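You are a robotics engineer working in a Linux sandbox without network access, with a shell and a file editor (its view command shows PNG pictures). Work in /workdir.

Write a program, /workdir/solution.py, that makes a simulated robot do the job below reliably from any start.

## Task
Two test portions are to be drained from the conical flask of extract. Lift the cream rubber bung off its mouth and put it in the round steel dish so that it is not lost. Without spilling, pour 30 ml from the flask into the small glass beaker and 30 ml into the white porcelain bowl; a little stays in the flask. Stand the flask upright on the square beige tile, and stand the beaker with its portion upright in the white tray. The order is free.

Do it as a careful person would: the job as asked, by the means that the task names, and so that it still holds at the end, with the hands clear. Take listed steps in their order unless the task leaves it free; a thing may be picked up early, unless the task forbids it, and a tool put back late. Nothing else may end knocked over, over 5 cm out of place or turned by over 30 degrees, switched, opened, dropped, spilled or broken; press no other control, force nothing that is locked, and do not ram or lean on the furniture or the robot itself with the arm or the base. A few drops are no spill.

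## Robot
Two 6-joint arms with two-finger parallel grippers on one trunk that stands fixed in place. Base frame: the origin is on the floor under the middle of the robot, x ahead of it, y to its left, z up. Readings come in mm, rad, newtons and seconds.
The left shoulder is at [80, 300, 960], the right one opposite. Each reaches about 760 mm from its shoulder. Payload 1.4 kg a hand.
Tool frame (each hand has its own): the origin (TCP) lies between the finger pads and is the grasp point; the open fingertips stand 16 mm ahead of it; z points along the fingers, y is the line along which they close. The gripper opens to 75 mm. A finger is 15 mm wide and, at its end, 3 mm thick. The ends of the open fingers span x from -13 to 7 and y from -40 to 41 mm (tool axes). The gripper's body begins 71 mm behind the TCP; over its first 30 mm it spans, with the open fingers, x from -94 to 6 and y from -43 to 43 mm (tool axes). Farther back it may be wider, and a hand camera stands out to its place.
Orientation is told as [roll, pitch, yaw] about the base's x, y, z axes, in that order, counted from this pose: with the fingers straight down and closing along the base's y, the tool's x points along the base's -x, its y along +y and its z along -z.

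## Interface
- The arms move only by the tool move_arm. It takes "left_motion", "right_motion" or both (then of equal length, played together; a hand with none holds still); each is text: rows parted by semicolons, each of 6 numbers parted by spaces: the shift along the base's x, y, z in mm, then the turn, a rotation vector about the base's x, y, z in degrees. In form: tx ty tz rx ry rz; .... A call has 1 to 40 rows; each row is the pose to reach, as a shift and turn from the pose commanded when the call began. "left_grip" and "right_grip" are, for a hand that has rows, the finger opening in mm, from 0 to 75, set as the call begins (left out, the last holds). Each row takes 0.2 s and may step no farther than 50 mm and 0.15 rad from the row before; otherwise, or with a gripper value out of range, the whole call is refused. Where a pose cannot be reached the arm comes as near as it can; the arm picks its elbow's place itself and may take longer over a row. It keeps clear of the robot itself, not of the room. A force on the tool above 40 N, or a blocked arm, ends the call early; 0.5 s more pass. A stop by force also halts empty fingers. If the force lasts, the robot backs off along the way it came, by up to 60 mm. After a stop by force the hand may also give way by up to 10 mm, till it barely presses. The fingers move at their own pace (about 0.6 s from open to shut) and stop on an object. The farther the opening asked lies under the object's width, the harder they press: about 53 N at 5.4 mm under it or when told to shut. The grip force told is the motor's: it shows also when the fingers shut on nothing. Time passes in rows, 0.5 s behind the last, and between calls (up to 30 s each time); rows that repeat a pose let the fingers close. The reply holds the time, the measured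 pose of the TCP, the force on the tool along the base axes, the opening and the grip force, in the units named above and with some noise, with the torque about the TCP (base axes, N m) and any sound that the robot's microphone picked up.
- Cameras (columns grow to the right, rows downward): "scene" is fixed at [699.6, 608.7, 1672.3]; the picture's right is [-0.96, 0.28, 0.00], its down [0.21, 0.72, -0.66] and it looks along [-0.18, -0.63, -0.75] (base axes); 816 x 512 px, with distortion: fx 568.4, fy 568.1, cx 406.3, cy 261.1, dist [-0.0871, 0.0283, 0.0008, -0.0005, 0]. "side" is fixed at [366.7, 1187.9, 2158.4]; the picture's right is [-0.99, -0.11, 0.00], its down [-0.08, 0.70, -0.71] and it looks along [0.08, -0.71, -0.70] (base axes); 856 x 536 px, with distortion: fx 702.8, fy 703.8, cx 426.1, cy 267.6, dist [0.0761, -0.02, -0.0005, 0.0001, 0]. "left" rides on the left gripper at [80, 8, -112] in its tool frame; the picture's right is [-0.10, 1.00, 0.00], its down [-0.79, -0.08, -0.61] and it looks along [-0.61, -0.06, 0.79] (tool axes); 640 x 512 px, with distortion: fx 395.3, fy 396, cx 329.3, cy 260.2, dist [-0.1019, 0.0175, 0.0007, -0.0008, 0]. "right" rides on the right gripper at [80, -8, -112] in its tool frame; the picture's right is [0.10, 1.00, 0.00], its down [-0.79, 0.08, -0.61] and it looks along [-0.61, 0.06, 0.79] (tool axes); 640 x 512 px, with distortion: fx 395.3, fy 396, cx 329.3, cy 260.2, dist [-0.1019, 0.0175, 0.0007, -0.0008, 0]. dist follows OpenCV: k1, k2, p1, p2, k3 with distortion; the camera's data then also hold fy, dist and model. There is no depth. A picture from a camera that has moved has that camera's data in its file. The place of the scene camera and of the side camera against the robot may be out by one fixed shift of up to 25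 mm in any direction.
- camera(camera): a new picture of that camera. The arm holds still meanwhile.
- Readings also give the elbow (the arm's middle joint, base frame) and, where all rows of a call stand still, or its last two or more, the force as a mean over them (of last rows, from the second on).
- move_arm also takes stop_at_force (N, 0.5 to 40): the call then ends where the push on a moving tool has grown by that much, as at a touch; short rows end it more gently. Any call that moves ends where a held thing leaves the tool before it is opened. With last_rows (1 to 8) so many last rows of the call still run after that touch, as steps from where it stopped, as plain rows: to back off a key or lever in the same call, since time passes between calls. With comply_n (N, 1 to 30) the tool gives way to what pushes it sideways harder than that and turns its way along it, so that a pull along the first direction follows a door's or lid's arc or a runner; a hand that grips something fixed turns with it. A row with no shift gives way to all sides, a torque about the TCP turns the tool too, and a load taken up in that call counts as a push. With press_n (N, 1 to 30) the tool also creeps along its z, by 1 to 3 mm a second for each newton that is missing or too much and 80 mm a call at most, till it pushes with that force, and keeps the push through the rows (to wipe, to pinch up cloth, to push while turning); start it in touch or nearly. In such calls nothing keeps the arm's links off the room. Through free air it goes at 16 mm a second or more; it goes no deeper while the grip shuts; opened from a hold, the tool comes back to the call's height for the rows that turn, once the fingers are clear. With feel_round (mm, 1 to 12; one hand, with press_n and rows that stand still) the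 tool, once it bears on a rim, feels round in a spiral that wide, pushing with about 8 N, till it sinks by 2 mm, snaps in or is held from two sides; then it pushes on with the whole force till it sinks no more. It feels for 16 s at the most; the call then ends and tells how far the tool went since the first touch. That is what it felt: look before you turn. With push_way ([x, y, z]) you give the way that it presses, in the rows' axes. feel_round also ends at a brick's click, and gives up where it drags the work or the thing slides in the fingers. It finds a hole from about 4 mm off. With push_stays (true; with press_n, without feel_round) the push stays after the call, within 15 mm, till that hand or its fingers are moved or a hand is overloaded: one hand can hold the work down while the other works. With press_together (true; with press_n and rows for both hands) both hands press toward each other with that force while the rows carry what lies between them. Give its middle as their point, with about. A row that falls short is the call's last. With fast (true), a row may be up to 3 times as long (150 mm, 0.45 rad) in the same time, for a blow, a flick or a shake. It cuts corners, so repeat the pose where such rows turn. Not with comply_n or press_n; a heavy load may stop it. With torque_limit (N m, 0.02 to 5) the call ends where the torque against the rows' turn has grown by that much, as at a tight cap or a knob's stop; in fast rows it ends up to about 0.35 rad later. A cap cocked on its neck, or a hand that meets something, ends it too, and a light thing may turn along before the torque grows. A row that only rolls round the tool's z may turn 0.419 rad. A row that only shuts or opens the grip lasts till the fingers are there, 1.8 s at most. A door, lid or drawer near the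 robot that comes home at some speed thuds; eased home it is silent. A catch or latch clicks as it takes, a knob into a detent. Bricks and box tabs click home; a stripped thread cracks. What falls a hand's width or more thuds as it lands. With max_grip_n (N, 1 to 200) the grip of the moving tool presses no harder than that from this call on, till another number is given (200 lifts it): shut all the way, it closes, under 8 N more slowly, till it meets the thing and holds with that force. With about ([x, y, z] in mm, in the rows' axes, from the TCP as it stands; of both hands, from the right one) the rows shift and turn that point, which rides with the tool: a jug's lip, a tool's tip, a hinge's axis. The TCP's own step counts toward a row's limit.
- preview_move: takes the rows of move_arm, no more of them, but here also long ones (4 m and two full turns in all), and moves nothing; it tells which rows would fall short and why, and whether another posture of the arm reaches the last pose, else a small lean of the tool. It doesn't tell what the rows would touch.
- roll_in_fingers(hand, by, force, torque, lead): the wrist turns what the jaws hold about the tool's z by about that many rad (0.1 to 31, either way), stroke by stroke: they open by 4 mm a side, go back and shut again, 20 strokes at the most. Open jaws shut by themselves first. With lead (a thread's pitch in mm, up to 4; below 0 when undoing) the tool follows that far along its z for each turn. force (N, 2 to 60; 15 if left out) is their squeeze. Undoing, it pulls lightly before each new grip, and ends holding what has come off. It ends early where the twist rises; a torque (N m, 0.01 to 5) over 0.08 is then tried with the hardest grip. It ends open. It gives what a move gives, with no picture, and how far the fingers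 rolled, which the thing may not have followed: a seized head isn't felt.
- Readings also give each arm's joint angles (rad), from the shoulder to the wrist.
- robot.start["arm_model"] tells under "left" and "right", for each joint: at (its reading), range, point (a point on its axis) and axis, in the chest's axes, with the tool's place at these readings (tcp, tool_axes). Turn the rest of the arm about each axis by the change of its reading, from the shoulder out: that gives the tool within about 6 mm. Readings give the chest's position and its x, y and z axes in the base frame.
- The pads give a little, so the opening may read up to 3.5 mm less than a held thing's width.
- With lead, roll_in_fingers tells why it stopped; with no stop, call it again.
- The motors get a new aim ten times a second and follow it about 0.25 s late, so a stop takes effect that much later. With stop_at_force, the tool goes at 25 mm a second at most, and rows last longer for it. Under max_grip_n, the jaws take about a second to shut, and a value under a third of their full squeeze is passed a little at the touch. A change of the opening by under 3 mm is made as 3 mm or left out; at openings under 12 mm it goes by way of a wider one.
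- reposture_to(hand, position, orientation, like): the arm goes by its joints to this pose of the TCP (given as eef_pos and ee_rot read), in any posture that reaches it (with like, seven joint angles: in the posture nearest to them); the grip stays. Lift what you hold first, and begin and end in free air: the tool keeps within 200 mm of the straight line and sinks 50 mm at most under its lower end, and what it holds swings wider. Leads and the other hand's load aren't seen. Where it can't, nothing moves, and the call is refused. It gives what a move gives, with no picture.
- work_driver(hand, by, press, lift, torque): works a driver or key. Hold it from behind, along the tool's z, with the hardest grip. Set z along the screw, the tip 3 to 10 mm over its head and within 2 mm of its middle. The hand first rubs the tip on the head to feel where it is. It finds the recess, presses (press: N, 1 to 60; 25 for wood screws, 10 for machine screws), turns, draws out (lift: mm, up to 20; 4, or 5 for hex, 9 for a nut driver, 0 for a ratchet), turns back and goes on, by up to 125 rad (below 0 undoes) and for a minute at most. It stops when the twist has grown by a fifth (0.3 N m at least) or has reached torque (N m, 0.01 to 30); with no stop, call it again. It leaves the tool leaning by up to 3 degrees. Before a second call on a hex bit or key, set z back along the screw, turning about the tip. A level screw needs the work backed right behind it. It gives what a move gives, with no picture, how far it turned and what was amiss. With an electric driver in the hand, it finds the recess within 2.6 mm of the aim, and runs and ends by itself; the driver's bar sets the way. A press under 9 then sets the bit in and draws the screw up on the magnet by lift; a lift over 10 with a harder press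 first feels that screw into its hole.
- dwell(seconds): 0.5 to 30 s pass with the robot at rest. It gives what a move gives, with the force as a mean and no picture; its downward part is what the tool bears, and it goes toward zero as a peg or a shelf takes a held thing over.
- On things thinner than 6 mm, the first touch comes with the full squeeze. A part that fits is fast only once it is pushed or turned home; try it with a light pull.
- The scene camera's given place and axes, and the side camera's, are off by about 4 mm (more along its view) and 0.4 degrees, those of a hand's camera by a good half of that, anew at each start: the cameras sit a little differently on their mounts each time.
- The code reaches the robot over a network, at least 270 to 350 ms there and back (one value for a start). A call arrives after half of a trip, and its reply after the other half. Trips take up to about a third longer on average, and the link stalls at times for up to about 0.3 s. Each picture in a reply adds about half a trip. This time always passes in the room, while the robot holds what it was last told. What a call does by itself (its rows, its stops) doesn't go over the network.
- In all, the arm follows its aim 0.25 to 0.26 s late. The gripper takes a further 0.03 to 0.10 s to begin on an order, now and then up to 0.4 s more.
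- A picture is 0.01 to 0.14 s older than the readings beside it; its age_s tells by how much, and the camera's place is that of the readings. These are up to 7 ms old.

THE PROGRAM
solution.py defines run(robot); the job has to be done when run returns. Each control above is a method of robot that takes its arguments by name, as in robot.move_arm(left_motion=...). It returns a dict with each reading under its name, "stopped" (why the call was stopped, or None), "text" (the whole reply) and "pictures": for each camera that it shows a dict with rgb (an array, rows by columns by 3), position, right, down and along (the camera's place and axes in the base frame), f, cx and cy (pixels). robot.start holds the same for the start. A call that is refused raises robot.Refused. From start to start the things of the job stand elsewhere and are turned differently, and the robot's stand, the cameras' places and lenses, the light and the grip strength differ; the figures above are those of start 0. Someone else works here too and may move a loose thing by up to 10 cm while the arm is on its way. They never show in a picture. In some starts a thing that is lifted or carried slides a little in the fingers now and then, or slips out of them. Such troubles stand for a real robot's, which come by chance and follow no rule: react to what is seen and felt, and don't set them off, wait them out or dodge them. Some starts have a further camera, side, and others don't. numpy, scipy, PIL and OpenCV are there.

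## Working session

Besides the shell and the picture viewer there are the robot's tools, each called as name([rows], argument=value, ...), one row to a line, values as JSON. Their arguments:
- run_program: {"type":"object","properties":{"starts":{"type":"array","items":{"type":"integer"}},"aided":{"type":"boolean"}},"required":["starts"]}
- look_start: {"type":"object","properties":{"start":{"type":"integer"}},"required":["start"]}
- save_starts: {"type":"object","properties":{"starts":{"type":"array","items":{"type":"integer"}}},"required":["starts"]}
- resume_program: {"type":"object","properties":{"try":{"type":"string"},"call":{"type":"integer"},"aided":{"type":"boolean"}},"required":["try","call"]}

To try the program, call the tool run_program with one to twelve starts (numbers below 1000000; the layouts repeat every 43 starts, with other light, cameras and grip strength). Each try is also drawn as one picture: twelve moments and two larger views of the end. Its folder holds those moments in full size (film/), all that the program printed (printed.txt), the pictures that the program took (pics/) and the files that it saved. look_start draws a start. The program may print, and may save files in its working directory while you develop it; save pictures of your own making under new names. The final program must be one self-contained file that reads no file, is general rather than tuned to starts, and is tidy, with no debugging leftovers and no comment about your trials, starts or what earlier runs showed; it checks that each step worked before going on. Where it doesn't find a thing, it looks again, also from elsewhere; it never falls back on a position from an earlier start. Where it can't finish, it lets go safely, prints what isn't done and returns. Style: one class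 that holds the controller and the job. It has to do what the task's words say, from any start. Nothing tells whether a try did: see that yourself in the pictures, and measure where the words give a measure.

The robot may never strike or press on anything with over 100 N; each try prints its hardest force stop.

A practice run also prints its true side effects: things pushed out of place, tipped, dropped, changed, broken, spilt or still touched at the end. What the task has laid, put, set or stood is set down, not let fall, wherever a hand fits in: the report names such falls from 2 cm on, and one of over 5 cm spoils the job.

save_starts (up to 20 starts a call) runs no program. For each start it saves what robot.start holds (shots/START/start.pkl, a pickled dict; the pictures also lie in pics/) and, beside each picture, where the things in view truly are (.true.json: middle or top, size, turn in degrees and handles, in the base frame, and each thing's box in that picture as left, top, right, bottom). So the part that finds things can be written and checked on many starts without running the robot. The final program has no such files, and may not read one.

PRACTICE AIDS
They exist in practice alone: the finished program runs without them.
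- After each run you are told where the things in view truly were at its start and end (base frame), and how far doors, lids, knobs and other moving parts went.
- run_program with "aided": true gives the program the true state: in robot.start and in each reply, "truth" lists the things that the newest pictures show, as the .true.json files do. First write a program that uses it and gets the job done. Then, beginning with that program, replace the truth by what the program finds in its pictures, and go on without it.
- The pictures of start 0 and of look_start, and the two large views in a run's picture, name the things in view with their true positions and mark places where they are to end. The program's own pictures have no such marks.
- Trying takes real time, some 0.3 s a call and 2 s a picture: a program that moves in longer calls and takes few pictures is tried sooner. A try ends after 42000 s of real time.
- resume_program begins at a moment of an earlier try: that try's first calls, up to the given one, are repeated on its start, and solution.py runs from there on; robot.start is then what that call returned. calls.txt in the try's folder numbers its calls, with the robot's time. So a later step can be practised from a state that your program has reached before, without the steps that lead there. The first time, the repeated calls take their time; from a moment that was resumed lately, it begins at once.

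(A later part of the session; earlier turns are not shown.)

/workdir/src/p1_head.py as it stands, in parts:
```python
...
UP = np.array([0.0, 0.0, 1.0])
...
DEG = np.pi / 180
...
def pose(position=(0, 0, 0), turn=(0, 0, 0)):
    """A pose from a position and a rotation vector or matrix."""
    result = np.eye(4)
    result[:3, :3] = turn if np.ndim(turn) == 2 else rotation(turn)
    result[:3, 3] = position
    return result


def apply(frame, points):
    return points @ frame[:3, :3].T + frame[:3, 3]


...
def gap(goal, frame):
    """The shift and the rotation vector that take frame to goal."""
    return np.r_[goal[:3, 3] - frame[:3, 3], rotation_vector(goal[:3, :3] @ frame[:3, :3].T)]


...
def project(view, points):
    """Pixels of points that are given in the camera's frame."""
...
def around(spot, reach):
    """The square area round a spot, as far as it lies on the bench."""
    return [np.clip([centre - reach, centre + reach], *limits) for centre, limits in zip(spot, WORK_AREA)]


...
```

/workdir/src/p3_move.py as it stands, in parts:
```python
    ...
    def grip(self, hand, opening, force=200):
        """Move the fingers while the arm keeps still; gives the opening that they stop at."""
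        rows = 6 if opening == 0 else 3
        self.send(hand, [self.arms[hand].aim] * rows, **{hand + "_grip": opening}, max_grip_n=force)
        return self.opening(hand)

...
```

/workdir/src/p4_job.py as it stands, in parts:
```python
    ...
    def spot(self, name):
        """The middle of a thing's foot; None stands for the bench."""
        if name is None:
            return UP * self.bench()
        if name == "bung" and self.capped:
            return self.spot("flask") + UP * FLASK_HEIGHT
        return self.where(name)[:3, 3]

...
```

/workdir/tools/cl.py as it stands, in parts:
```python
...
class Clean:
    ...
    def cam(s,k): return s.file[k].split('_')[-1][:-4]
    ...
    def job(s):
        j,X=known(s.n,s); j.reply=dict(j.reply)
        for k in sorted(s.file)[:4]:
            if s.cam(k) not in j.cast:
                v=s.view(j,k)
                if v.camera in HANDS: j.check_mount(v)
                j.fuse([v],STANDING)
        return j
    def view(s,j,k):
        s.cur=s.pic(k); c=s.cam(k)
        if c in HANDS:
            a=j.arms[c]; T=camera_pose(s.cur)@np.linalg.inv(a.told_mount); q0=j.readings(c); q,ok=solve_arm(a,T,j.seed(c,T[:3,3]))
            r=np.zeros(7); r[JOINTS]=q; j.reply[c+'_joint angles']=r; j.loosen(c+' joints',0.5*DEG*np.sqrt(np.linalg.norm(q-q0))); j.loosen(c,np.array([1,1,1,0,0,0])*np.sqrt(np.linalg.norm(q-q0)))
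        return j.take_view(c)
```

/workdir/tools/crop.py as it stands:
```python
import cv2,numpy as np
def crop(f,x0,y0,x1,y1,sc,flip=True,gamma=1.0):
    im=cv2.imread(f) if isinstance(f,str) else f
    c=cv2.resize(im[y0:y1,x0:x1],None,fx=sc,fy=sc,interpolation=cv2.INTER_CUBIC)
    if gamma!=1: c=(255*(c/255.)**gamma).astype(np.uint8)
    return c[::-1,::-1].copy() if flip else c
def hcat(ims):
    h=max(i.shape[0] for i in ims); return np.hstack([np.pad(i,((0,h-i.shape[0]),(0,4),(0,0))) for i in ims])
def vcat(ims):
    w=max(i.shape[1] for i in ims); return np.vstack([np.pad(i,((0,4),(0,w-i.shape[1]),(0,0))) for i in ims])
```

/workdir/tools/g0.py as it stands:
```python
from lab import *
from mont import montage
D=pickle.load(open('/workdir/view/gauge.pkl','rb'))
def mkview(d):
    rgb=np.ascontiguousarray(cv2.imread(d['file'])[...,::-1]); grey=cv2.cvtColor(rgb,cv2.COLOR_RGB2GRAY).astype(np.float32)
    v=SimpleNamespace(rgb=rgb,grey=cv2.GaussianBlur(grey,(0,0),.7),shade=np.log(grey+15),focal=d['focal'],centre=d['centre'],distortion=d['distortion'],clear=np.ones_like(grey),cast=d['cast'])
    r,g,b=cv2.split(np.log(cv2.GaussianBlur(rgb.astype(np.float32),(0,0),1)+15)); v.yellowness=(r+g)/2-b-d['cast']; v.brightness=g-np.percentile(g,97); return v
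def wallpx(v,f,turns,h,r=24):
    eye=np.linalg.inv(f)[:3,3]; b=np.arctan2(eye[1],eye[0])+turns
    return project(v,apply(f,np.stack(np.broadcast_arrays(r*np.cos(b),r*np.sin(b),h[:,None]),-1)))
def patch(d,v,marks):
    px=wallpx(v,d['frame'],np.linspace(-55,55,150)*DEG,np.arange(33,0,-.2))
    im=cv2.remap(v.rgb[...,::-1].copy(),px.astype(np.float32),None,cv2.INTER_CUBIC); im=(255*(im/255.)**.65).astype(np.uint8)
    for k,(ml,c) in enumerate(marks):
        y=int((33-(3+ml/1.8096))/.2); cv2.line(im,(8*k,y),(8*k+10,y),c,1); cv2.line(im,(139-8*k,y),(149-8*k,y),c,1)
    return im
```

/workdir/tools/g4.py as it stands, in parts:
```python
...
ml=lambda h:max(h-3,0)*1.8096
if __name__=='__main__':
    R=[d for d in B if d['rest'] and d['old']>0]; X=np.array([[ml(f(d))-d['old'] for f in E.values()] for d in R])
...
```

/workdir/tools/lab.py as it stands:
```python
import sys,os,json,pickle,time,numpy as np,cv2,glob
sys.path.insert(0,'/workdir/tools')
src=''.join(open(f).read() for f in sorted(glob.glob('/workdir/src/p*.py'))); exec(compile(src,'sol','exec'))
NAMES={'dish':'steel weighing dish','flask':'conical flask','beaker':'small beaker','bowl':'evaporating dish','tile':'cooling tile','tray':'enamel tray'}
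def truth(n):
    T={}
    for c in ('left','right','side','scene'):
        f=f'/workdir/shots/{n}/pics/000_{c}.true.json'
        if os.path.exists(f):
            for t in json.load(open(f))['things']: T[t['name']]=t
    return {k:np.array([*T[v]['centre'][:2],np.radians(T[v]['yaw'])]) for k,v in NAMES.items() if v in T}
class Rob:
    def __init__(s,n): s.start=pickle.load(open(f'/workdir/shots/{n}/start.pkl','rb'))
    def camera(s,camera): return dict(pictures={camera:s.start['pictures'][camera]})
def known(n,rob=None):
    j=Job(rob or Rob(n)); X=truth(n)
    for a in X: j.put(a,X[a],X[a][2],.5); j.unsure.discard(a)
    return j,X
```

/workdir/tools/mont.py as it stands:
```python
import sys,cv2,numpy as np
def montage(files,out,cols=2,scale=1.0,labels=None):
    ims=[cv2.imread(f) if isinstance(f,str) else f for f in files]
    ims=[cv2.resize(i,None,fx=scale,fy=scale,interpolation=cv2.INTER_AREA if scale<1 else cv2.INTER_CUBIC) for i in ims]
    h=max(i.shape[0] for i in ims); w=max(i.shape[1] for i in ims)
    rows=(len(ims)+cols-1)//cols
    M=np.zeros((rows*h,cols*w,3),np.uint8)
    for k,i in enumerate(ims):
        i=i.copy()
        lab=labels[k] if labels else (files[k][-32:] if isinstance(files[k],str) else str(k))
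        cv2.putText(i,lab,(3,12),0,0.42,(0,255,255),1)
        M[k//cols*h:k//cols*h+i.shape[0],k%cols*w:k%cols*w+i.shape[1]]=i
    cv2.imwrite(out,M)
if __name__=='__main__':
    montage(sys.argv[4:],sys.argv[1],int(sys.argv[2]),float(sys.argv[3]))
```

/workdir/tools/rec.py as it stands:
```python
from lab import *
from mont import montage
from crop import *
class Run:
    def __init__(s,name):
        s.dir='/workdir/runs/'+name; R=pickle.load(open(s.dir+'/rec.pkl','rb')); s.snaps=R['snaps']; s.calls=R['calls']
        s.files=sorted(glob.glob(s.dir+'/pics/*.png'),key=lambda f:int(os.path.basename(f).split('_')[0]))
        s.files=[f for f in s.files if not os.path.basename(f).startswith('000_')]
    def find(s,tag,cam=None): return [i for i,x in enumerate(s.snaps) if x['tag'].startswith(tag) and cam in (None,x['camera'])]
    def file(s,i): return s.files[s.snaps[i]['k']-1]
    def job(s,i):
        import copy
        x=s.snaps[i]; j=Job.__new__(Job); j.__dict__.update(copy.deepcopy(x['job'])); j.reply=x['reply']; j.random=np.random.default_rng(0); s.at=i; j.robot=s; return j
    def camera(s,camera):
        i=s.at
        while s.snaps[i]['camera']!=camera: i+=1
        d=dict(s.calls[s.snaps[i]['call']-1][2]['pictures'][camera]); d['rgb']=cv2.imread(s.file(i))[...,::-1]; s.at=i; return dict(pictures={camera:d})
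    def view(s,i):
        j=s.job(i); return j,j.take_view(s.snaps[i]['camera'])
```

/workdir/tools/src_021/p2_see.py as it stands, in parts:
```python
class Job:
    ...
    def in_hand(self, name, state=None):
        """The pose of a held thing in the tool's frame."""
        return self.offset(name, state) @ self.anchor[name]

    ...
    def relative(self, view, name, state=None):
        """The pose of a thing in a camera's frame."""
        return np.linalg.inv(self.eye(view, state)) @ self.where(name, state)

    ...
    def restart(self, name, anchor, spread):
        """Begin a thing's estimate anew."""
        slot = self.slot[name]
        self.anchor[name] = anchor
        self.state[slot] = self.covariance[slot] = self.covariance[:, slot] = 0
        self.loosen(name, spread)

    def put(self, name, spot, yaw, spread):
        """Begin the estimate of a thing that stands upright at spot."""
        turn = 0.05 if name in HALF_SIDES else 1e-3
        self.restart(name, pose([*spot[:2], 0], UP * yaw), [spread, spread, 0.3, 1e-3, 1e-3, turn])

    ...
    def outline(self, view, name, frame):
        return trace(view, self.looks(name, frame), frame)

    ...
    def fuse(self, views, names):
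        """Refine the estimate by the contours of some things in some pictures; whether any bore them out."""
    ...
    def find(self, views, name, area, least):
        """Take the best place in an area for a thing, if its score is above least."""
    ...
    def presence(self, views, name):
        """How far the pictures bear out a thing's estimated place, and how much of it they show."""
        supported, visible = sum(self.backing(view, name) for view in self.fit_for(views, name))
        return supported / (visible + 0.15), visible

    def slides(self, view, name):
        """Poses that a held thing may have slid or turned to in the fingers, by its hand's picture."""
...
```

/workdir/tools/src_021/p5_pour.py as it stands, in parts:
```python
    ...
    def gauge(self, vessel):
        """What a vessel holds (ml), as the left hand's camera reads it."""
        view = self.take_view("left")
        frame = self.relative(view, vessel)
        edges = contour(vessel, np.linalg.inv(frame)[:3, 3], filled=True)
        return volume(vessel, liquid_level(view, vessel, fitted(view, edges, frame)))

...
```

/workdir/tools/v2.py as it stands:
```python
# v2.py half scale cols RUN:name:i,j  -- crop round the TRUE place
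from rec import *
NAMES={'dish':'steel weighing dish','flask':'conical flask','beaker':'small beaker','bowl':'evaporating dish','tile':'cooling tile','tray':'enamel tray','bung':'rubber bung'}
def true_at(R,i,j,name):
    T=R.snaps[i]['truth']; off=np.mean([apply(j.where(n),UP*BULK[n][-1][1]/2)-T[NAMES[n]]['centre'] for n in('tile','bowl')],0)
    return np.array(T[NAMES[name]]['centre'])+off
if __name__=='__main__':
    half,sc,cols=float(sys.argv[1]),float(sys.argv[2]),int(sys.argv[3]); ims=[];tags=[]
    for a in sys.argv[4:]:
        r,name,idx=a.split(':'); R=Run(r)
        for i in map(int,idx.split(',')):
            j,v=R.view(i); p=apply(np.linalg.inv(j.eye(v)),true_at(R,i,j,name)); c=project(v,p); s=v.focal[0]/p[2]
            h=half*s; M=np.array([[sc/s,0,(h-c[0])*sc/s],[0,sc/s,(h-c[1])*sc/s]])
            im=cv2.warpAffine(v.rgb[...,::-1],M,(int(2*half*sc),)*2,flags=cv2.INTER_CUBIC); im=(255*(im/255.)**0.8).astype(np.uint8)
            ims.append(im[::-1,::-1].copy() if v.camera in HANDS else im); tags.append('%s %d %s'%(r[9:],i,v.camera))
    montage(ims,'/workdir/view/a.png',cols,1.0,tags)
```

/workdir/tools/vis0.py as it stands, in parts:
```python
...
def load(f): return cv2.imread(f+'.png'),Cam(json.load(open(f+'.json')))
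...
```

View /workdir/view/a.png

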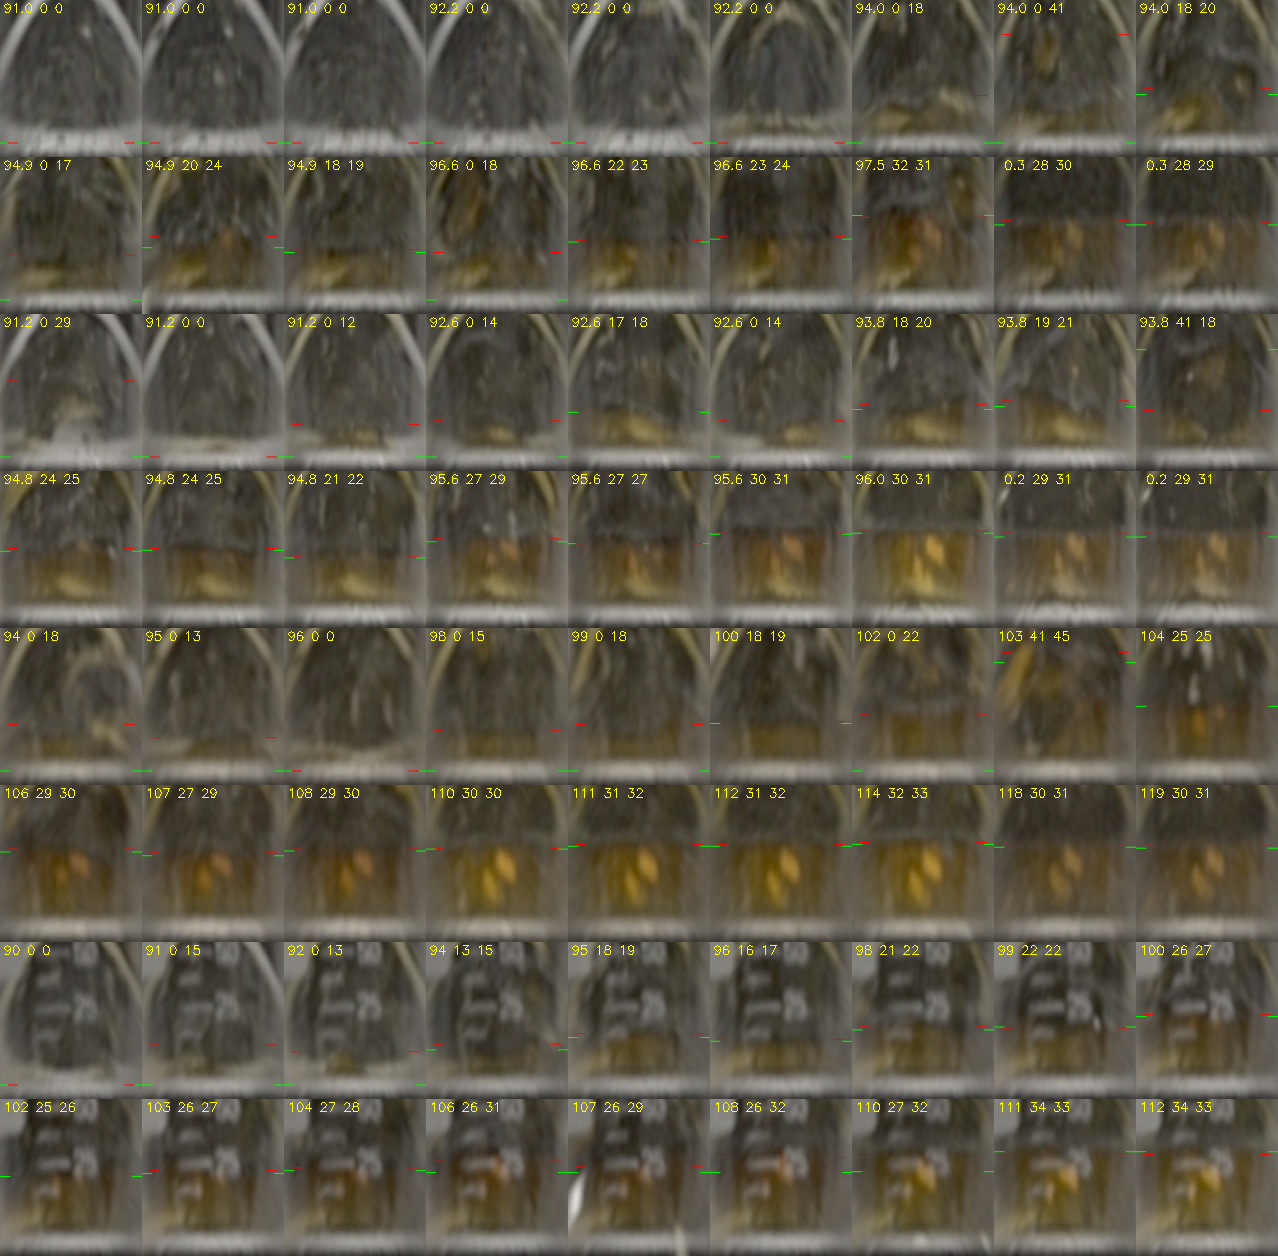

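```bash
cd /workdir/tools; cat > g7.py <<'E'
from g4 import *
import sys
def lev(d,thr=.12):
    y=np.sort(d['y'],1); p=y[:,-8:].mean(1); m=y[:,10]; i=p[H<15].argmax(); a=p[i:]-p[i:].min()
    if m[H<15].max()-p[i:].min()<thr: return 0
    return H[i+np.argmax(a<=.4*a[0])]
new=lambda d:max(lev(d,float(sys.argv[1]))+.4-3,0)*1.886
last=None
for d in B:
    if d['name']<'016': continue
    if d['name']!=last: print('\n'+d['name'].replace('_start',' ')[1:],end=': '); last=d['name']; t0=None
    t=d['tag'].split()[1] if ' ' in d['tag'] else None
    if t and (t0 is None or abs(float(t)-t0)>.25): print('|',end=''); t0=float(t)
    if not t:
        if t0!=int(d['tag'])-1: print('|',end='')
        t0=int(d['tag'])
    print('%.0f'%new(d),end=' ')
c=[np.sort(d['y'],1)[H<15,10].max()-np.sort(d['y'],1)[H>12,-8:].mean(1).min() for d in B if d['rest'] and d['old']>0]; print('\n',np.percentile(c,[0,2,10,50,90]))
E
python g7.py .08
```

```text
16 47: |0 0 0 |0 13 16 |17 20 19 |20 22 26 |33 28 30 33 34 31 |37 |35 35 35 
16 48: |0 0 0 |0 0 20 |22 18 21 |28 39 |30 30 30 |30 30 30 |30 30 30 31 30 30 |30 30 30 |30 30 30 |30 30 30 |32 32 32 |33 |33 33 33 
16 50: |0 0 0 |0 0 16 |20 17 22 |18 26 21 |20 24 26 |33 |32 32 32 
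16 53: |15 16 18 |24 24 28 |28 29 30 |30 32 32 |33 |33 33 33 
16 54: |0 0 0 |15 0 15 |22 24 23 |26 28 23 |35 30 29 |35 |34 34 34 
16 57: |0 0 0 |18 21 20 |27 23 25 |30 31 32 32 33 33 |34 |33 33 33 
16 59: |0 0 0 |0 0 0 |0 18 17 |0 26 22 |29 25 30 |27 33 30 |29 32 37 |33 33 33 
16 66: |22 16 22 |24 0 24 |24 23 24 |28 29 33 36 |36 36 36 
17 55: |0 0 0 |16 19 26 |22 21 25 |27 28 29 |32 31 33 |34 |33 33 34 
17 56: |0 0 15 |17 14 18 |23 22 24 |32 29 34 29 |34 |34 34 34 
17 64: |0 0 0 |0 25 0 |22 20 22 |28 31 28 |31 31 31 |33 |33 33 33 
17 69: |0 0 0 |0 13 15 |0 22 26 |24 27 25 |30 30 31 |33 33 33 |34 |33 33 33 
17 73: |0 13 15 |21 0 20 |22 28 26 |28 30 30 33 33 34 |34 34 34 
17 74: |0 0 0 |0 15 14 |22 22 24 |22 23 22 |28 31 31 |35 |34 34 34 
17 76: |0 0 0 |0 0 0 |0 18 0 |0 23 17 |28 21 30 |25 29 28 |30 31 31 |30 32 32 32 32 33 |32 33 33 
17 78: |31 0 0 |0 20 0 |22 23 19 |27 27 23 |30 29 33 |33 |33 33 33 
17 81: |0 0 0 |0 18 0 |43 19 21 |30 32 29 |36 |32 32 32 
17 88: |0 0 0 |0 15 13 |14 15 15 |19 31 20 |23 22 27 |31 29 31 33 34 32 |34 |33 33 33 
19 44: |0 0 0 |0 16 15 |20 24 22 |22 24 30 |32 30 30 |32 33 33 |34 34 34 
19 51: |0 0 0 |20 0 0 |16 17 18 |25 26 29 |31 26 30 |30 30 31 |34 |33 33 33 
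19 65: |0 0 0 |14 16 19 |18 25 24 |26 26 29 |31 31 32 |36 |36 36 36 
19 71: |0 0 15 |19 19 19 |26 22 27 |32 30 33 33 33 34 |35 |35 35 35 
19 74: |0 0 0 |16 18 17 |20 22 19 |28 25 27 |32 31 32 |35 |32 32 33 
19 76: |0 0 0 |0 0 0 |17 17 17 |20 26 27 |32 29 28 |31 32 34 35 |34 34 34 
19 80: |0 0 0 |16 18 14 |23 24 22 |22 32 28 |30 31 32 |38 |34 34 34 
20 142: |0 13 0 |22 18 17 |24 23 26 |27 29 31 |35 |34 34 35 
20 154: |0 0 0 |19 21 18 |21 22 26 |28 31 29 |32 36 34 35 |33 33 33 
20 197: |0 13 15 |21 20 18 |22 27 27 |29 28 30 |31 34 34 |34 34 33 
20 98: |0 0 0 |15 0 17 |20 24 23 |29 31 30 |30 31 34 34 34 34 |36 |36 36 36 
20 99: |15 17 15 |21 23 22 |33 33 31 33 30 |33 34 35 35 |34 34 34 
21 40: |0 0 21 |14 18 19 |33 23 24 |23 24 27 |32 32 32 |34 |33 34 33 
21 41: |19 14 0 |17 19 20 |23 0 27 |32 30 32 |32 34 34 |35 |34 33 33 
21 42: |0 0 0 |17 15 16 |24 20 23 |28 28 34 |33 33 33 |35 |36 36 36 
21 43503: |0 0 0 |17 18 19 |26 21 28 |25 29 28 |30 30 31 |33 |33 33 33 
21 29086: |0 16 0 |17 21 19 |24 23 29 |28 29 30 |33 30 34 |35 36 35 |38 |38 37 38 |38 38 38 |38 38 |38 38 38 |38 41 |38 38 38 |42 |39 39 40 
21 37760: |0 0 0 |16 0 33 |16 19 19 |25 23 27 |34 31 32 |33 34 34 |35 |34 34 34 
21 80133: |18 0 0 |0 0 38 |21 22 21 |22 28 31 |29 32 32 |34 36 35 |35 35 34 
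21 17827: |0 0 0 |19 0 19 |21 24 23 |28 29 30 |32 33 |32 32 32 
21 45618: |0 0 0 |13 14 0 |16 25 22 |26 30 32 |30 30 31 |32 33 33 |35 |35 35 35 
21 28217: |14 0 0 |21 0 17 |18 16 19 |28 25 22 |33 29 31 |31 31 31 |32 33 33 |35 36 |34 35 34 
21 25651: |0 0 0 |19 16 17 |0 21 21 |23 29 29 |29 30 32 |36 |35 35 35 
21 69404: |0 0 0 |0 0 0 |0 0 0 |0 0 0 |0 0 0 |0 0 0 |0 0 14 |20 0 14 |20 22 22 |25 29 25 |28 29 30 |29 29 29 
 [0.20719001 0.22282074 0.25063257 0.31482488 0.37672451]
```

```bash
cd /workdir/tools; cat mock.py; cat m1.py; cat ed.py; grep -l "ASTIR\|dose" *.py
```

```text
from lab import *
import lab
class Mock:
    def __init__(s,n):
        s.start=pickle.load(open(f'/workdir/shots/{n}/start.pkl','rb')); s.start['truth']=[]
        for c in ('scene','left','right','side'): s.start['truth']+=json.load(open(f'/workdir/shots/{n}/pics/000_{c}.true.json'))['things']
        s.A={h:make_arm(s.start,h) for h in HANDS}; s.q={h:a.zero.copy() for h,a in s.A.items()}; s.t=0; s.n=0; s.p={h:a.zero.copy() for h,a in s.A.items()}; s.w={h:75. for h in HANDS}; s.job=None; s.calls=0; s.Refused=KeyboardInterrupt
    def rep(s):
        r={k:v for k,v in s.start.items() if k not in('pictures','arm_model')}; r['t']=round(s.t,1); r['stopped']=None
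        for h,a in s.A.items():
            q=s.p[h]-(s.job.sag(h,s.p[h],s.job.arms[h].weight) if s.job else 0)
            r[h+'_joint angles']=np.insert(q,2,0).round(3); r[h+'_grip_width']=s.w[h]; r[h+'_eef_pos']=chain(a,q)[0][:3,3]
        return r
    def move_arm(s,**k):
        s.calls+=1; assert s.calls<1500
        for h,a in s.A.items():
            if h+'_motion' in k:
                T=chain(a,s.q[h])[0]; rows=np.array([[float(v) for v in r.split()] for r in k[h+'_motion'].split(';')]); assert len(rows)<=40
                last=T
                for r in rows:
                    G=pose(T[:3,3]+r[:3],rotation(r[3:]*DEG)@T[:3,:3]); g=gap(G,last); last=G
                    assert np.linalg.norm(g[:3])<50 and np.linalg.norm(g[3:])<.15,g
                    s.q[h],ok=solve_arm(a,G,s.q[h]); s.t+=.2; s.p[h]=np.clip(s.p[h],s.q[h]-.9*FRICTION,s.q[h]+.9*FRICTION)
                    if not ok and np.linalg.norm(gap(G,chain(a,s.q[h])[0])[:3])>3: print('mock: short row',h,round(s.t),s.q[h].round(2))
            if h+'_grip' in k:
                s.w[h]=k[h+'_grip']
                if s.w[h]==0:
                    z=s.job.tool(h)[2,3]-BENCH; s.w[h]=31.5 if z>140 else 52 if np.linalg.norm((s.job.tool(h)[:3,3]-s.job.spot('beaker'))[:2])<20 else np.interp(z,[26,102],[74,37.5])
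        s.t+=.9; return s.rep()
    def dwell(s,seconds): s.t+=seconds+.4; return s.rep()
    def camera(s,camera): s.n+=1; s.t+=.5; return dict(stopped=None,pictures={camera:s.start['pictures'][camera]},truth=s.start['truth'])
def blind(cls,n):
    X=truth(n)
    class B(cls):
        def __init__(s,r):
            cls.__init__(s,r); m=getattr(r,"r",r); m.job=s; s._m=None
        def look(s,*h): getattr(s.robot,"r",s.robot).n+=len(h)+2; return [None]
        def presence(s,*a): return .8,2
        def gauge(s,v):
            s.out=max(getattr(s,'out',0),(s.tilt()/DEG-89.5)*5); s.got=getattr(s,'got',{}); s.got[v]=s.out-sum(x for k,x in s.got.items() if k!=v); return s.got[v]-(ASTIR[v] if s.tilt()>1 else 0)
        def bare(s,*a): return True
        def survey(s):
            for h in HANDS: assert s.travel(h,s.rest_pose(h))
            for a in X: s.put(a,X[a],X[a][2],.5); s.unsure.discard(a)
    return B
from mock import *
for n in map(int,sys.argv[1:]):
    r=Mock(n); t0=time.time(); out=['%2d'%n]
    class J(blind(Job,n)):
        def carry(s,h,name,*a):
            p=s.spot(name); t=time.time(); Job.carry(s,h,name,*a); out.append('%s%s>%s'%(h[0].upper(),name[:2],s.support[name] or (s.spot(name)[:2].round().astype(int).tolist())))
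        def close_in(s,h,name,way,m):
            if name=='flask': out.append(str(way[1]).replace(' ',''))
            return Job.close_in(s,h,name,way,m)
        def arrange(s):
            t=time.time(); Job.arrange(s); out.append('arr%ds'%(time.time()-t))
        def take_position(s,v,k):
            p=Job.take_position(s,v,k)
            if p is None: out.append(v+' NONE'); return p
            e=(s.tool('left')@s.arms['left'].mount)[:3,3]-s.spot(v)-UP*17
            out.append('%s(%d,%d,%d|d%d e%d f%.2f)'%(v[:2],round(p.side/DEG),round((p.heading-p.side-s.heading('right',s.spot(v)))/DEG),p.fall,np.linalg.norm(e),np.degrees(np.arcsin(e[2]/np.linalg.norm(e))),next(s.lookouts(p,s.in_hand('flask')),[9])[0])); return p
    j=J(r)
    import io,contextlib; f=io.StringIO()
    with contextlib.redirect_stdout(f): j.work()
    print(*out,f.getvalue().replace('\n',' '),'sim %d real %d'%(r.t,time.time()-t0),flush=True)
def edit(path,*pairs):
    path='/workdir/'+path; s=open(path).read()
    for a,b in zip(pairs[::2],pairs[1::2]):
        assert s.count(a)==1,(s.count(a),a)
        s=s.replace(a,b)
    open(path,'w').write(s)
def block(path,start,end,text):
    path='/workdir/'+path; s=open(path).read(); a=s.index(start); b=s.index(end,a) if end else len(s); open(path,'w').write(s[:a]+text+s[b:])
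mock.py
mockrun.py
```

```bash
cd /workdir/tools; cat > g8.py <<'E'
import pickle
D=pickle.load(open('/workdir/view/gauge.pkl','rb')); last=None
for d in D:
    if d['name']<'016' or d['ves']!='bowl': continue
    if d['name']!=last: print('\n'+d['name'].replace('_start',' ')[1:],end=': '); last=d['name']; t0=None
    t=d['tag'].split()[1] if ' ' in d['tag'] else None
    if t and (t0 is None or abs(float(t)-t0)>.25): print('[%s]'%t,end=''); t0=float(t)
    if not t:
        if t0!=int(d['tag'])-1: print('|',end='')
        t0=int(d['tag'])
    print('%.0f'%d['old'],end=' ')
E
python g8.py
```

```text
16 47: [99.3]0 0 0 [101.2]0 10 10 [103.7]19 12 13 [104.0]32 [0.3]32 32 32 
16 48: [100.4]0 4 2 [102.4]6 7 9 [104.5]19 21 24 [0.2]31 31 31 
16 50: [99.0]2 1 4 [101.4]5 10 12 [103.1]27 19 28 [1.0]32 32 32 
16 53: [96.9]0 1 7 [98.7]7 8 11 [101.1]22 24 [0.2]32 31 31 
16 54: [98.5]0 0 0 [100.6]7 9 8 [102.8]21 26 [0.2]32 32 31 
16 57: [97.9]0 0 3 [99.8]9 4 13 [102.0]19 15 25 [0.3]32 32 31 
16 59: [100.1]9 2 2 [102.0]13 18 14 [103.2]25 [0.3]33 33 33 
16 66: [97.6]0 5 0 [99.6]2 11 9 [101.5]12 19 19 [102.2]23 [0.0]31 31 31 
17 55: [98.1]2 0 1 [100.3]5 9 9 [102.1]19 25 [0.3]32 32 32 
17 56: [97.7]3 1 3 [99.9]8 14 12 [101.6]22 23 [0.6]33 33 33 
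17 64: [98.6]4 0 6 [100.6]11 14 13 [101.9]27 [0.4]30 30 30 
17 69: [98.8]0 0 4 [100.6]7 6 10 [103.2]26 21 [0.1]32 32 33 
17 73: [97.3]2 2 2 [99.4]5 11 14 [101.3]20 24 [0.5]32 32 32 
17 74: [99.0]2 6 3 [101.0]14 22 15 [102.0]27 [0.3]31 31 31 
17 76: [101.0]13 8 20 [103.2]25 32 [0.3]35 35 35 
17 78: [98.2]0 0 0 [100.2]4 3 4 [102.1]0 7 19 [103.4]26 [0.1]33 33 33 
17 81: [97.2]0 0 1 [99.3]0 9 8 [101.3]17 23 23 [0.2]31 31 31 
17 88: [100.5]5 8 9 [102.6]17 24 22 [0.9]33 32 32 
19 44: [98.7]0 9 4 [100.6]6 12 12 [102.4]19 26 [0.2]32 32 32 
19 51: [98.3]0 1 4 [100.6]7 6 9 [102.4]15 21 24 [0.6]33 33 32 
19 65: [98.8]0 0 0 [100.6]7 13 9 [102.6]20 23 [79.5]29 29 29 
19 71: [97.6]0 0 0 [100.0]8 6 10 [101.9]12 14 16 [102.7]28 [0.9]32 32 32 
19 74: [98.3]1 0 1 [100.7]9 8 10 [102.3]16 22 22 [0.4]33 33 33 
19 76: [98.3]0 4 7 [100.5]13 13 16 [101.4]21 29 [0.2]31 31 31 
19 80: [98.4]0 0 0 [100.5]4 3 10 [102.4]9 21 18 [102.9]23 [0.6]30 30 30 
20 142: [97.3]0 0 0 [99.6]3 1 3 [101.3]8 12 10 [103.3]28 [0.1]30 30 30 
20 154: [97.5]0 0 0 [99.4]0 0 6 [102.0]6 4 10 [103.5]12 17 16 [104.3]23 [0.4]31 31 31 
20 197: [97.9]0 0 0 [99.6]2 8 5 [101.7]14 16 15 [102.8]28 [0.1]32 32 32 
20 98: [98.5]3 1 1 [100.8]10 17 16 [101.9]21 24 [0.4]33 33 33 
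20 99: [96.8]0 0 6 [98.7]5 2 8 [100.7]14 21 20 [101.4]28 [0.2]33 33 33 
21 40: |0 0 1 |5 6 6 |15 17 22 |29 |33 33 33 
21 41: |0 0 0 |1 4 3 |21 13 24 |24 |30 30 30 
21 42: |0 0 9 |5 9 6 |18 18 19 |27 |34 34 34 
21 43503: |0 1 0 |5 3 7 |24 24 |32 32 32 
21 29086: |0 0 0 |14 0 4 |6 11 12 |24 |30 30 29 
21 37760: |0 0 6 |5 7 9 |17 20 23 |31 31 31 
21 80133: |0 0 1 |4 8 8 |14 21 23 |32 32 32 
21 17827: |0 0 0 |0 10 17 |10 11 11 |16 16 21 |22 |31 31 31 
21 45618: |4 5 2 |13 10 12 |24 |31 31 31 
21 28217: |0 0 0 |0 0 0 |1 6 6 |14 13 16 |25 |31 31 31 
21 25651: |0 6 2 |6 9 12 |21 24 |32 32 32 
21 69404: |7 8 4 |13 20 23 25 |32 32 32 
```

```bash
cd /workdir/tools; sed -i "s/d\['name'\]<'016'/d['name']>'016'/" g8.py; python g8.py; cat > g9.py <<'E'
from g0 import *
ims=[];labs=[]
for w in sys.argv[1:]:
    for d in [d for d in D if d['name']==w and d['ves']=='bowl'][-9:-2]:
        v=mkview(d); p=project(v,apply(d['frame'],UP*30)); im=v.rgb[...,::-1].copy()
        ims.append(cv2.getRectSubPix(im,(124,124),(float(p[0]),float(p[1])))[::-1,::-1].copy()); labs.append('%s %.0f'%(d['tag'][-5:],d['old']))
montage(ims,'/workdir/view/a.png',7,1.5,labs)
E
python g9.py 021_start42 020_start154 021_start17827 021_start69404 019_start74
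```

```text
12 0: [91.6]1 18 0 [94.1]14 15 16 [96.0]29 28 31 [3.5]35 34 35 
12 1: [91.6]0 4 1 [94.3]20 24 23 [94.9]31 31 33 [0.4]36 36 36 [0.0]36 36 36 
12 12: [91.5]4 2 3 [94.2]21 23 25 30 29 30 [0.7]33 33 33 
12 13: [90.7]0 0 0 [93.8]11 12 16 [96.0]29 32 31 [0.2]36 36 36 
12 15: [91.5]15 11 0 [93.3]7 10 11 [95.6]30 28 31 [1.4]35 35 35 [0.0]35 35 35 
12 18: [91.7]9 7 5 [94.0]26 29 29 [2.1]33 33 34 
12 24: [91.5]0 16 0 [94.2]17 17 17 [95.9]33 33 33 [0.3]38 38 38 
12 25: [91.6]0 1 1 [94.1]14 22 21 [95.0]28 28 28 [0.3]33 33 33 
12 27: [91.4]3 3 2 [94.0]22 27 25 [1.1]33 33 33 
12 5: [91.6]0 0 0 [94.3]8 11 13 [96.7]32 33 35 [0.8]38 38 38 
12 8: [91.5]0 5 0 [94.1]9 16 12 [96.1]29 31 30 [4.4]34 34 33 [0.0]33 34 34 
15 15: [98.0]0 3 3 [100.1]17 17 21 [101.0]30 [3.9]32 32 32 [0.0]33 
15 31: [97.9]3 2 1 [99.8]5 16 9 [102.0]19 25 27 [0.7]33 32 33 
15 6: [96.2]0 0 0 [98.1]0 0 0 [100.4]6 4 8 [102.4]10 19 21 [102.9]17 25 25 [1.6]31 31 31 [0.0]32 
15 8: [97.2]0 0 0 [99.1]0 0 0 [101.1]0 0 0 [103.3]0 0 0 [105.4]0 0 0 [0.6]13 13 15 [0.0]3 
```

View /workdir/view/a.png

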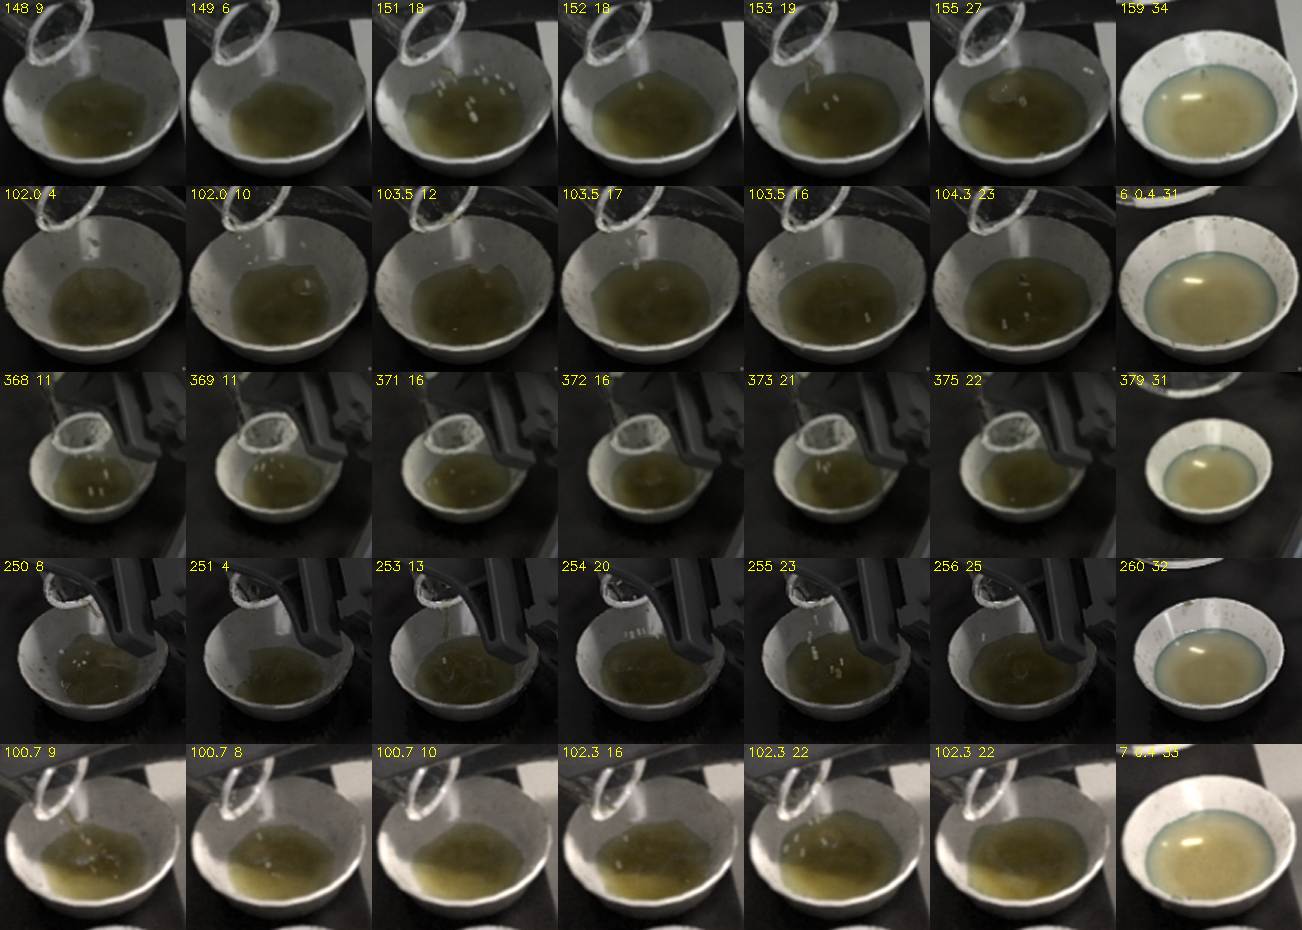

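```bash
cd /workdir/tools; for n in 40 17827; do awk '{printf "%s%s ", $1,substr($4,1,1)} END{print ""}' ../runs/021_start$n/calls.txt | tr ' ' '\n' | grep -v c | tr '\n' ' '; echo; cat ../runs/021_start$n/printed.txt; done; cat q13.py
```

```text
1m 2m 11m 15m 19m 23m 27m 28m 29m 30m 31m 32m 36m 41m 45m 46m 47m 48m 49m 50m 54m 59m 63m 67m 71m 75m 76m 77m 78m 79m 80m 84m 89m 93m 94m 95m 96m 97m 98m 102m 103m 107m 111m 115m 119m 120m 121m 122m 126m 131m 135m 136m 137m 138m 139m 140m 141m 142m 146m 150m 154m 158m 162m 163m 164m 168m 173m 178m 183m 188m 192m 196m 200m 204m 208m 210m 211m 212d 216m 217m 222m 227m 232m 237m 241m 245m 249m 251m 252m 253d 257m 258m 263m 267m 268m 269m 270m 271m 272m 273m 277m 278m 282m 286m 290m 294m 295m 296m 297m 298m 299m 307m 311m 312m 313m 314m 315m 316m 317m 321m 325m 329m 333m 337m 338m 339m 340m 341m 342m 346m 351m 355m 356m 357m 358m 359m 360m 364m  
the beaker slid in the fingers; taking it anew
done, with 31 ml in the beaker and 33 ml in the bowl
1m 2m 11m 15m 19m 23m 27m 28m 29m 33m 38m 42m 43m 44m 45m 46m 47m 48m 52m 57m 61m 65m 69m 73m 74m 75m 76m 77m 78m 83m 87m 88m 89m 90m 91m 95m 100m 104m 108m 112m 116m 117m 118m 126m 130m 131m 132m 133m 134m 138m 143m 147m 151m 155m 159m 160m 161m 166m 170m 171m 172m 173m 177m 182m 186m 190m 194m 198m 199m 200m 201m 202m 203m 207m 212m 216m 217m 218m 219m 220m 221m 225m 226m 230m 234m 238m 242m 243m 244m 245m 246m 250m 255m 259m 260m 261m 262m 263m 264m 265m 266m 270m 274m 278m 282m 286m 287m 288m 292m 297m 302m 307m 312m 316m 320m 324m 328m 331m 332m 333d 337m 338m 343m 348m 353m 358m 362m 366m 370m 374m 376m 377m 378d 382m 383m 388m 392m 393m 394m 395m 396m 400m 401m 405m 409m 413m 417m 418m 419m 430m 431m 436m 440m 441m 442m 443m 444m 448m  
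only the fingertips reach the flask; taking it anew
only the fingertips reach the flask; taking it anew
the beaker slid in the fingers; taking it anew
done, with 29 ml in the beaker and 31 ml in the bowl
from rec import *
import lab
from v2 import true_at
G=Job.looks.__globals__; old=G['contour']
def variant(k):
    def f(name,eye,capped=False,filled=False,support=None):
        if name=='beaker' and support in HANDS and k:
            rim=ring(26.3,70.9,LINE,28); base=ring((23.5,24.5,24.5)[k-1],(0.3,1.0,1.0)[k-1],EDGE,32); base=base[facing(base,eye)>0.3]
            if k==3: base=base*[1,1,1,-1,-1,-1,0]
            return np.vstack([rim,base,flanks((25.8,10),(25.8,62),eye,EDGE,7)])
        return old(name,eye,capped,filled,support)
    return f
for r in sys.argv[1:]:
    R=Run(r); S=R.snaps
    for i,x in enumerate(S):
        if x['camera']=='scene' and x['job']['arms']['left'].held=='beaker':
            j=R.job(i)
            if footprint_distance('tray',j.where('tray'),j.spot('beaker'))<0: continue
            out=[]
            for k in (0,2):
                G['contour']=variant(k)
                for dz in (0,16):
                    j=R.job(i); V=[j.take_view(c) for c in j.fixed+['left']]
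                    j.anchor['beaker']=j.anchor['beaker']@pose(UP*dz)
                    j.follow_held(V,'beaker'); e=apply(j.where('beaker'),UP*36)-true_at(R,i+len(V)-1,j,'beaker')
                    out.append('%.2f %s'%(j.presence(V,'beaker')[0],','.join('%d'%round(a) for a in e)))
                out.append('|')
            print(r[4:],i,*out,flush=True)
```

```bash
cd /workdir/tools; cat > c4.py <<'E'
from cl import *
ims=[];labs=[]
for n,ks in ((40,(293,302,310)),(42,(197,203,211)),(17827,(416,422,429))):
    R=Clean('021',n)
    for k in ks: print(n,k,R.cam(k)); ims.append(crop(R.file[k],170,60,500,400,1,True,.7)); labs.append(f'{n} {k}')
montage(ims,'/workdir/view/a.png',3,1.05,labs)
E
python c4.py
```

```text
40 293 left
40 302 left
40 310 left
42 197 left
42 203 left
42 211 left
17827 416 left
17827 422 left
17827 429 left
```

View /workdir/view/a.png

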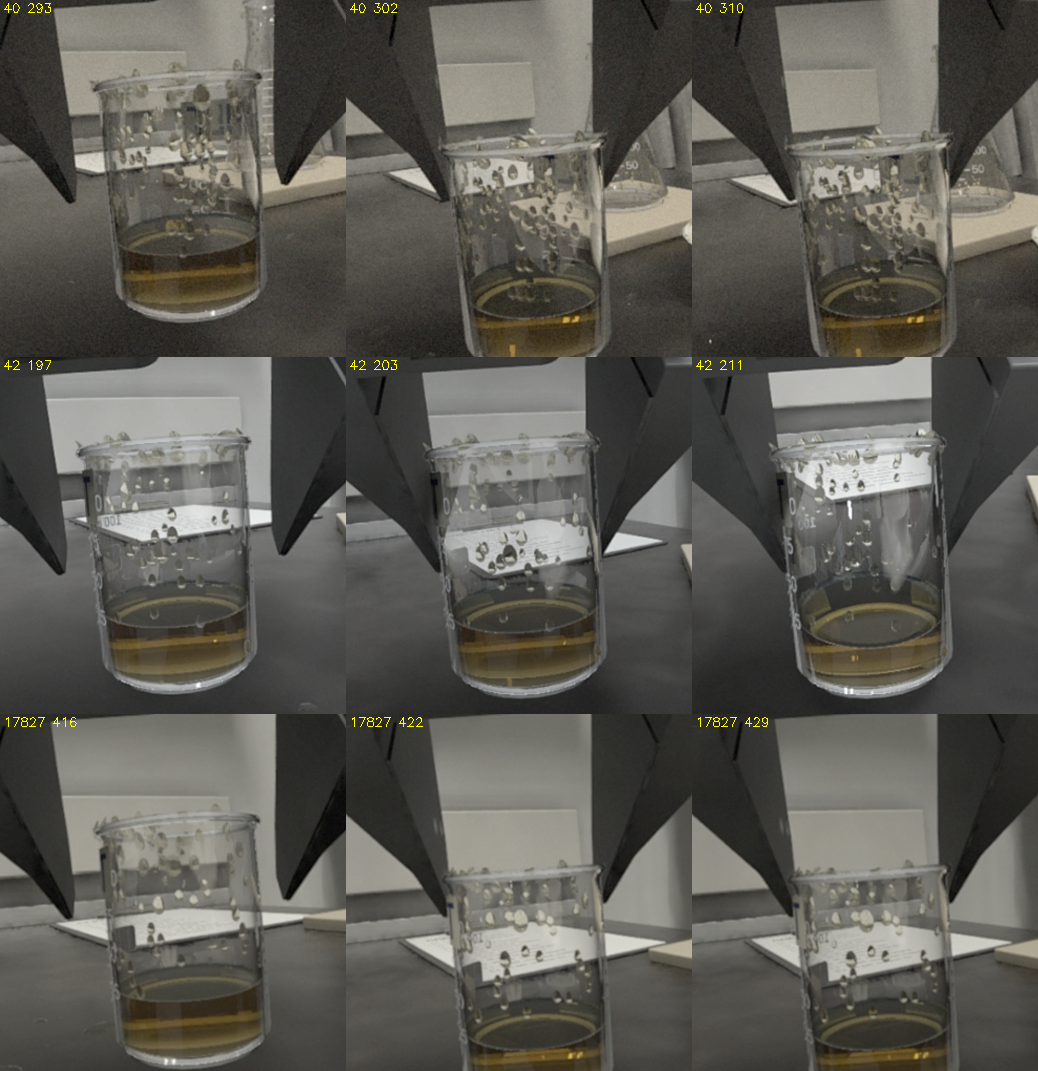

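```bash
cd /workdir/tools; cat > c5.py <<'E'
from cl import *
import copy
def setup(n,k0,k1,ends):
    R=Clean('021',n); j=R.job(); j.capped=False; j.portions={'beaker':30,'bowl':30}; j.support['flask']='tile'; j.put('flask',j.spot('tile'),0,5)
    V=[R.view(j,k) for k in range(k0-len(j.fixed),k0+1)]
    for v in V: j.fuse([v],['tray','tile','bowl','dish'])
    j.find(V[:-1],'beaker',around(j.tool('left')[:3,3],40),.2)
    for _ in range(2):
        for v in V: j.fuse([v],['beaker'])
    tool=j.tool('left'); grip=np.linalg.inv(tool)@pose(j.spot('beaker'),UP*np.arctan2(tool[1,2],tool[0,2])); grip[1,3]-=apply(grip,UP*np.linalg.inv(grip)[2,3])[1]
    a=j.arms['left']; a.held='beaker'; a.grip=grip; j.restart('beaker',grip,[1.5,.4,1.5,1e-3,.02,.01]); j.reply['left_grip_width']=53
    return R,j,[R.view(j,k) for k in range(k1-len(j.fixed),k1+1)]
def desc(j,g):
    c=gap(np.linalg.inv(g),np.linalg.inv(j.arms['left'].grip)); return '%s %.0f'%(c[:3].round(),c[4]/DEG)
if __name__=='__main__':
  ims=[]
  for n,k0,k1 in ((42,197,203),(40,293,302),(17827,416,422)):
    R,j,V=setup(n,k0,k1,0); v=V[-1]; print(n,np.linalg.inv(j.arms['left'].grip)[:3,3].round(1),[round(j.presence([x],'beaker')[0],2) for x in V])
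    st=(j.state,j.covariance,j.anchor['beaker'])
    for g in [None]+j.slides(v,'beaker'):
        j.state,j.covariance,j.anchor['beaker']=(p.copy() for p in st)
        if g is not None: j.restart('beaker',g,[3,.5,2,.01,.05,.015])
        j.fuse([v],['beaker']); j.fuse(V[:-1],['beaker']); print('  ',g is not None and desc(j,g),'->',desc(j,j.in_hand('beaker')),round(j.presence(V,'beaker')[0],2),[round(j.presence([x],'beaker')[0],2) for x in V])
        if n==42:
            im=cv2.resize(v.rgb[...,::-1],None,fx=1.5,fy=1.5)
            for p in project(v,j.outline(v,'beaker',j.relative(v,'beaker'))[0]): cv2.circle(im,(p*1.5).astype(int),2,(0,0,255),-1)
            ims.append(im[80:540,300:720][::-1,::-1].copy())
  montage(ims,'/workdir/view/a.png',3,1)
E
python c5.py
```

```text
42 [-0.9 -0.  45.2] [np.float64(0.0), np.float64(0.0), np.float64(0.36)]
   False -> [0. 0. 0.] 1 0.39 [np.float64(0.0), np.float64(0.0), np.float64(0.39)]
   [-5.  0.  8.] 0 -> [-5.  0.  7.] -0 0.5 [np.float64(0.03), np.float64(0.0), np.float64(0.51)]
40 [ 1.2 -0.  46.8] [np.float64(0.0), np.float64(0.09), np.float64(0.24)]
   False -> [-0.  0. -1.] -0 0.24 [np.float64(0.0), np.float64(0.09), np.float64(0.23)]
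   [-2. -0. 30.] 12 -> [-3.  0. 31.] 13 0.42 [np.float64(0.22), np.float64(0.19), np.float64(0.45)]
   [-2. -0. 26.] 3 -> [-2.  0. 24.] -1 0.36 [np.float64(0.38), np.float64(0.3), np.float64(0.26)]
17827 [ 2.   0.  54.4] [np.float64(0.0), np.float64(0.0), np.float64(0.27)]
   False -> [-2.  0.  0.] 1 0.33 [np.float64(0.08), np.float64(0.0), np.float64(0.31)]
   [-2.  0. 23.] 15 -> [-2. -0. 23.] 13 0.48 [np.float64(0.24), np.float64(0.3), np.float64(0.51)]
   [-2.  0. 21.] 9 -> [-2.  0. 23.] 13 0.47 [np.float64(0.25), np.float64(0.29), np.float64(0.5)]
```

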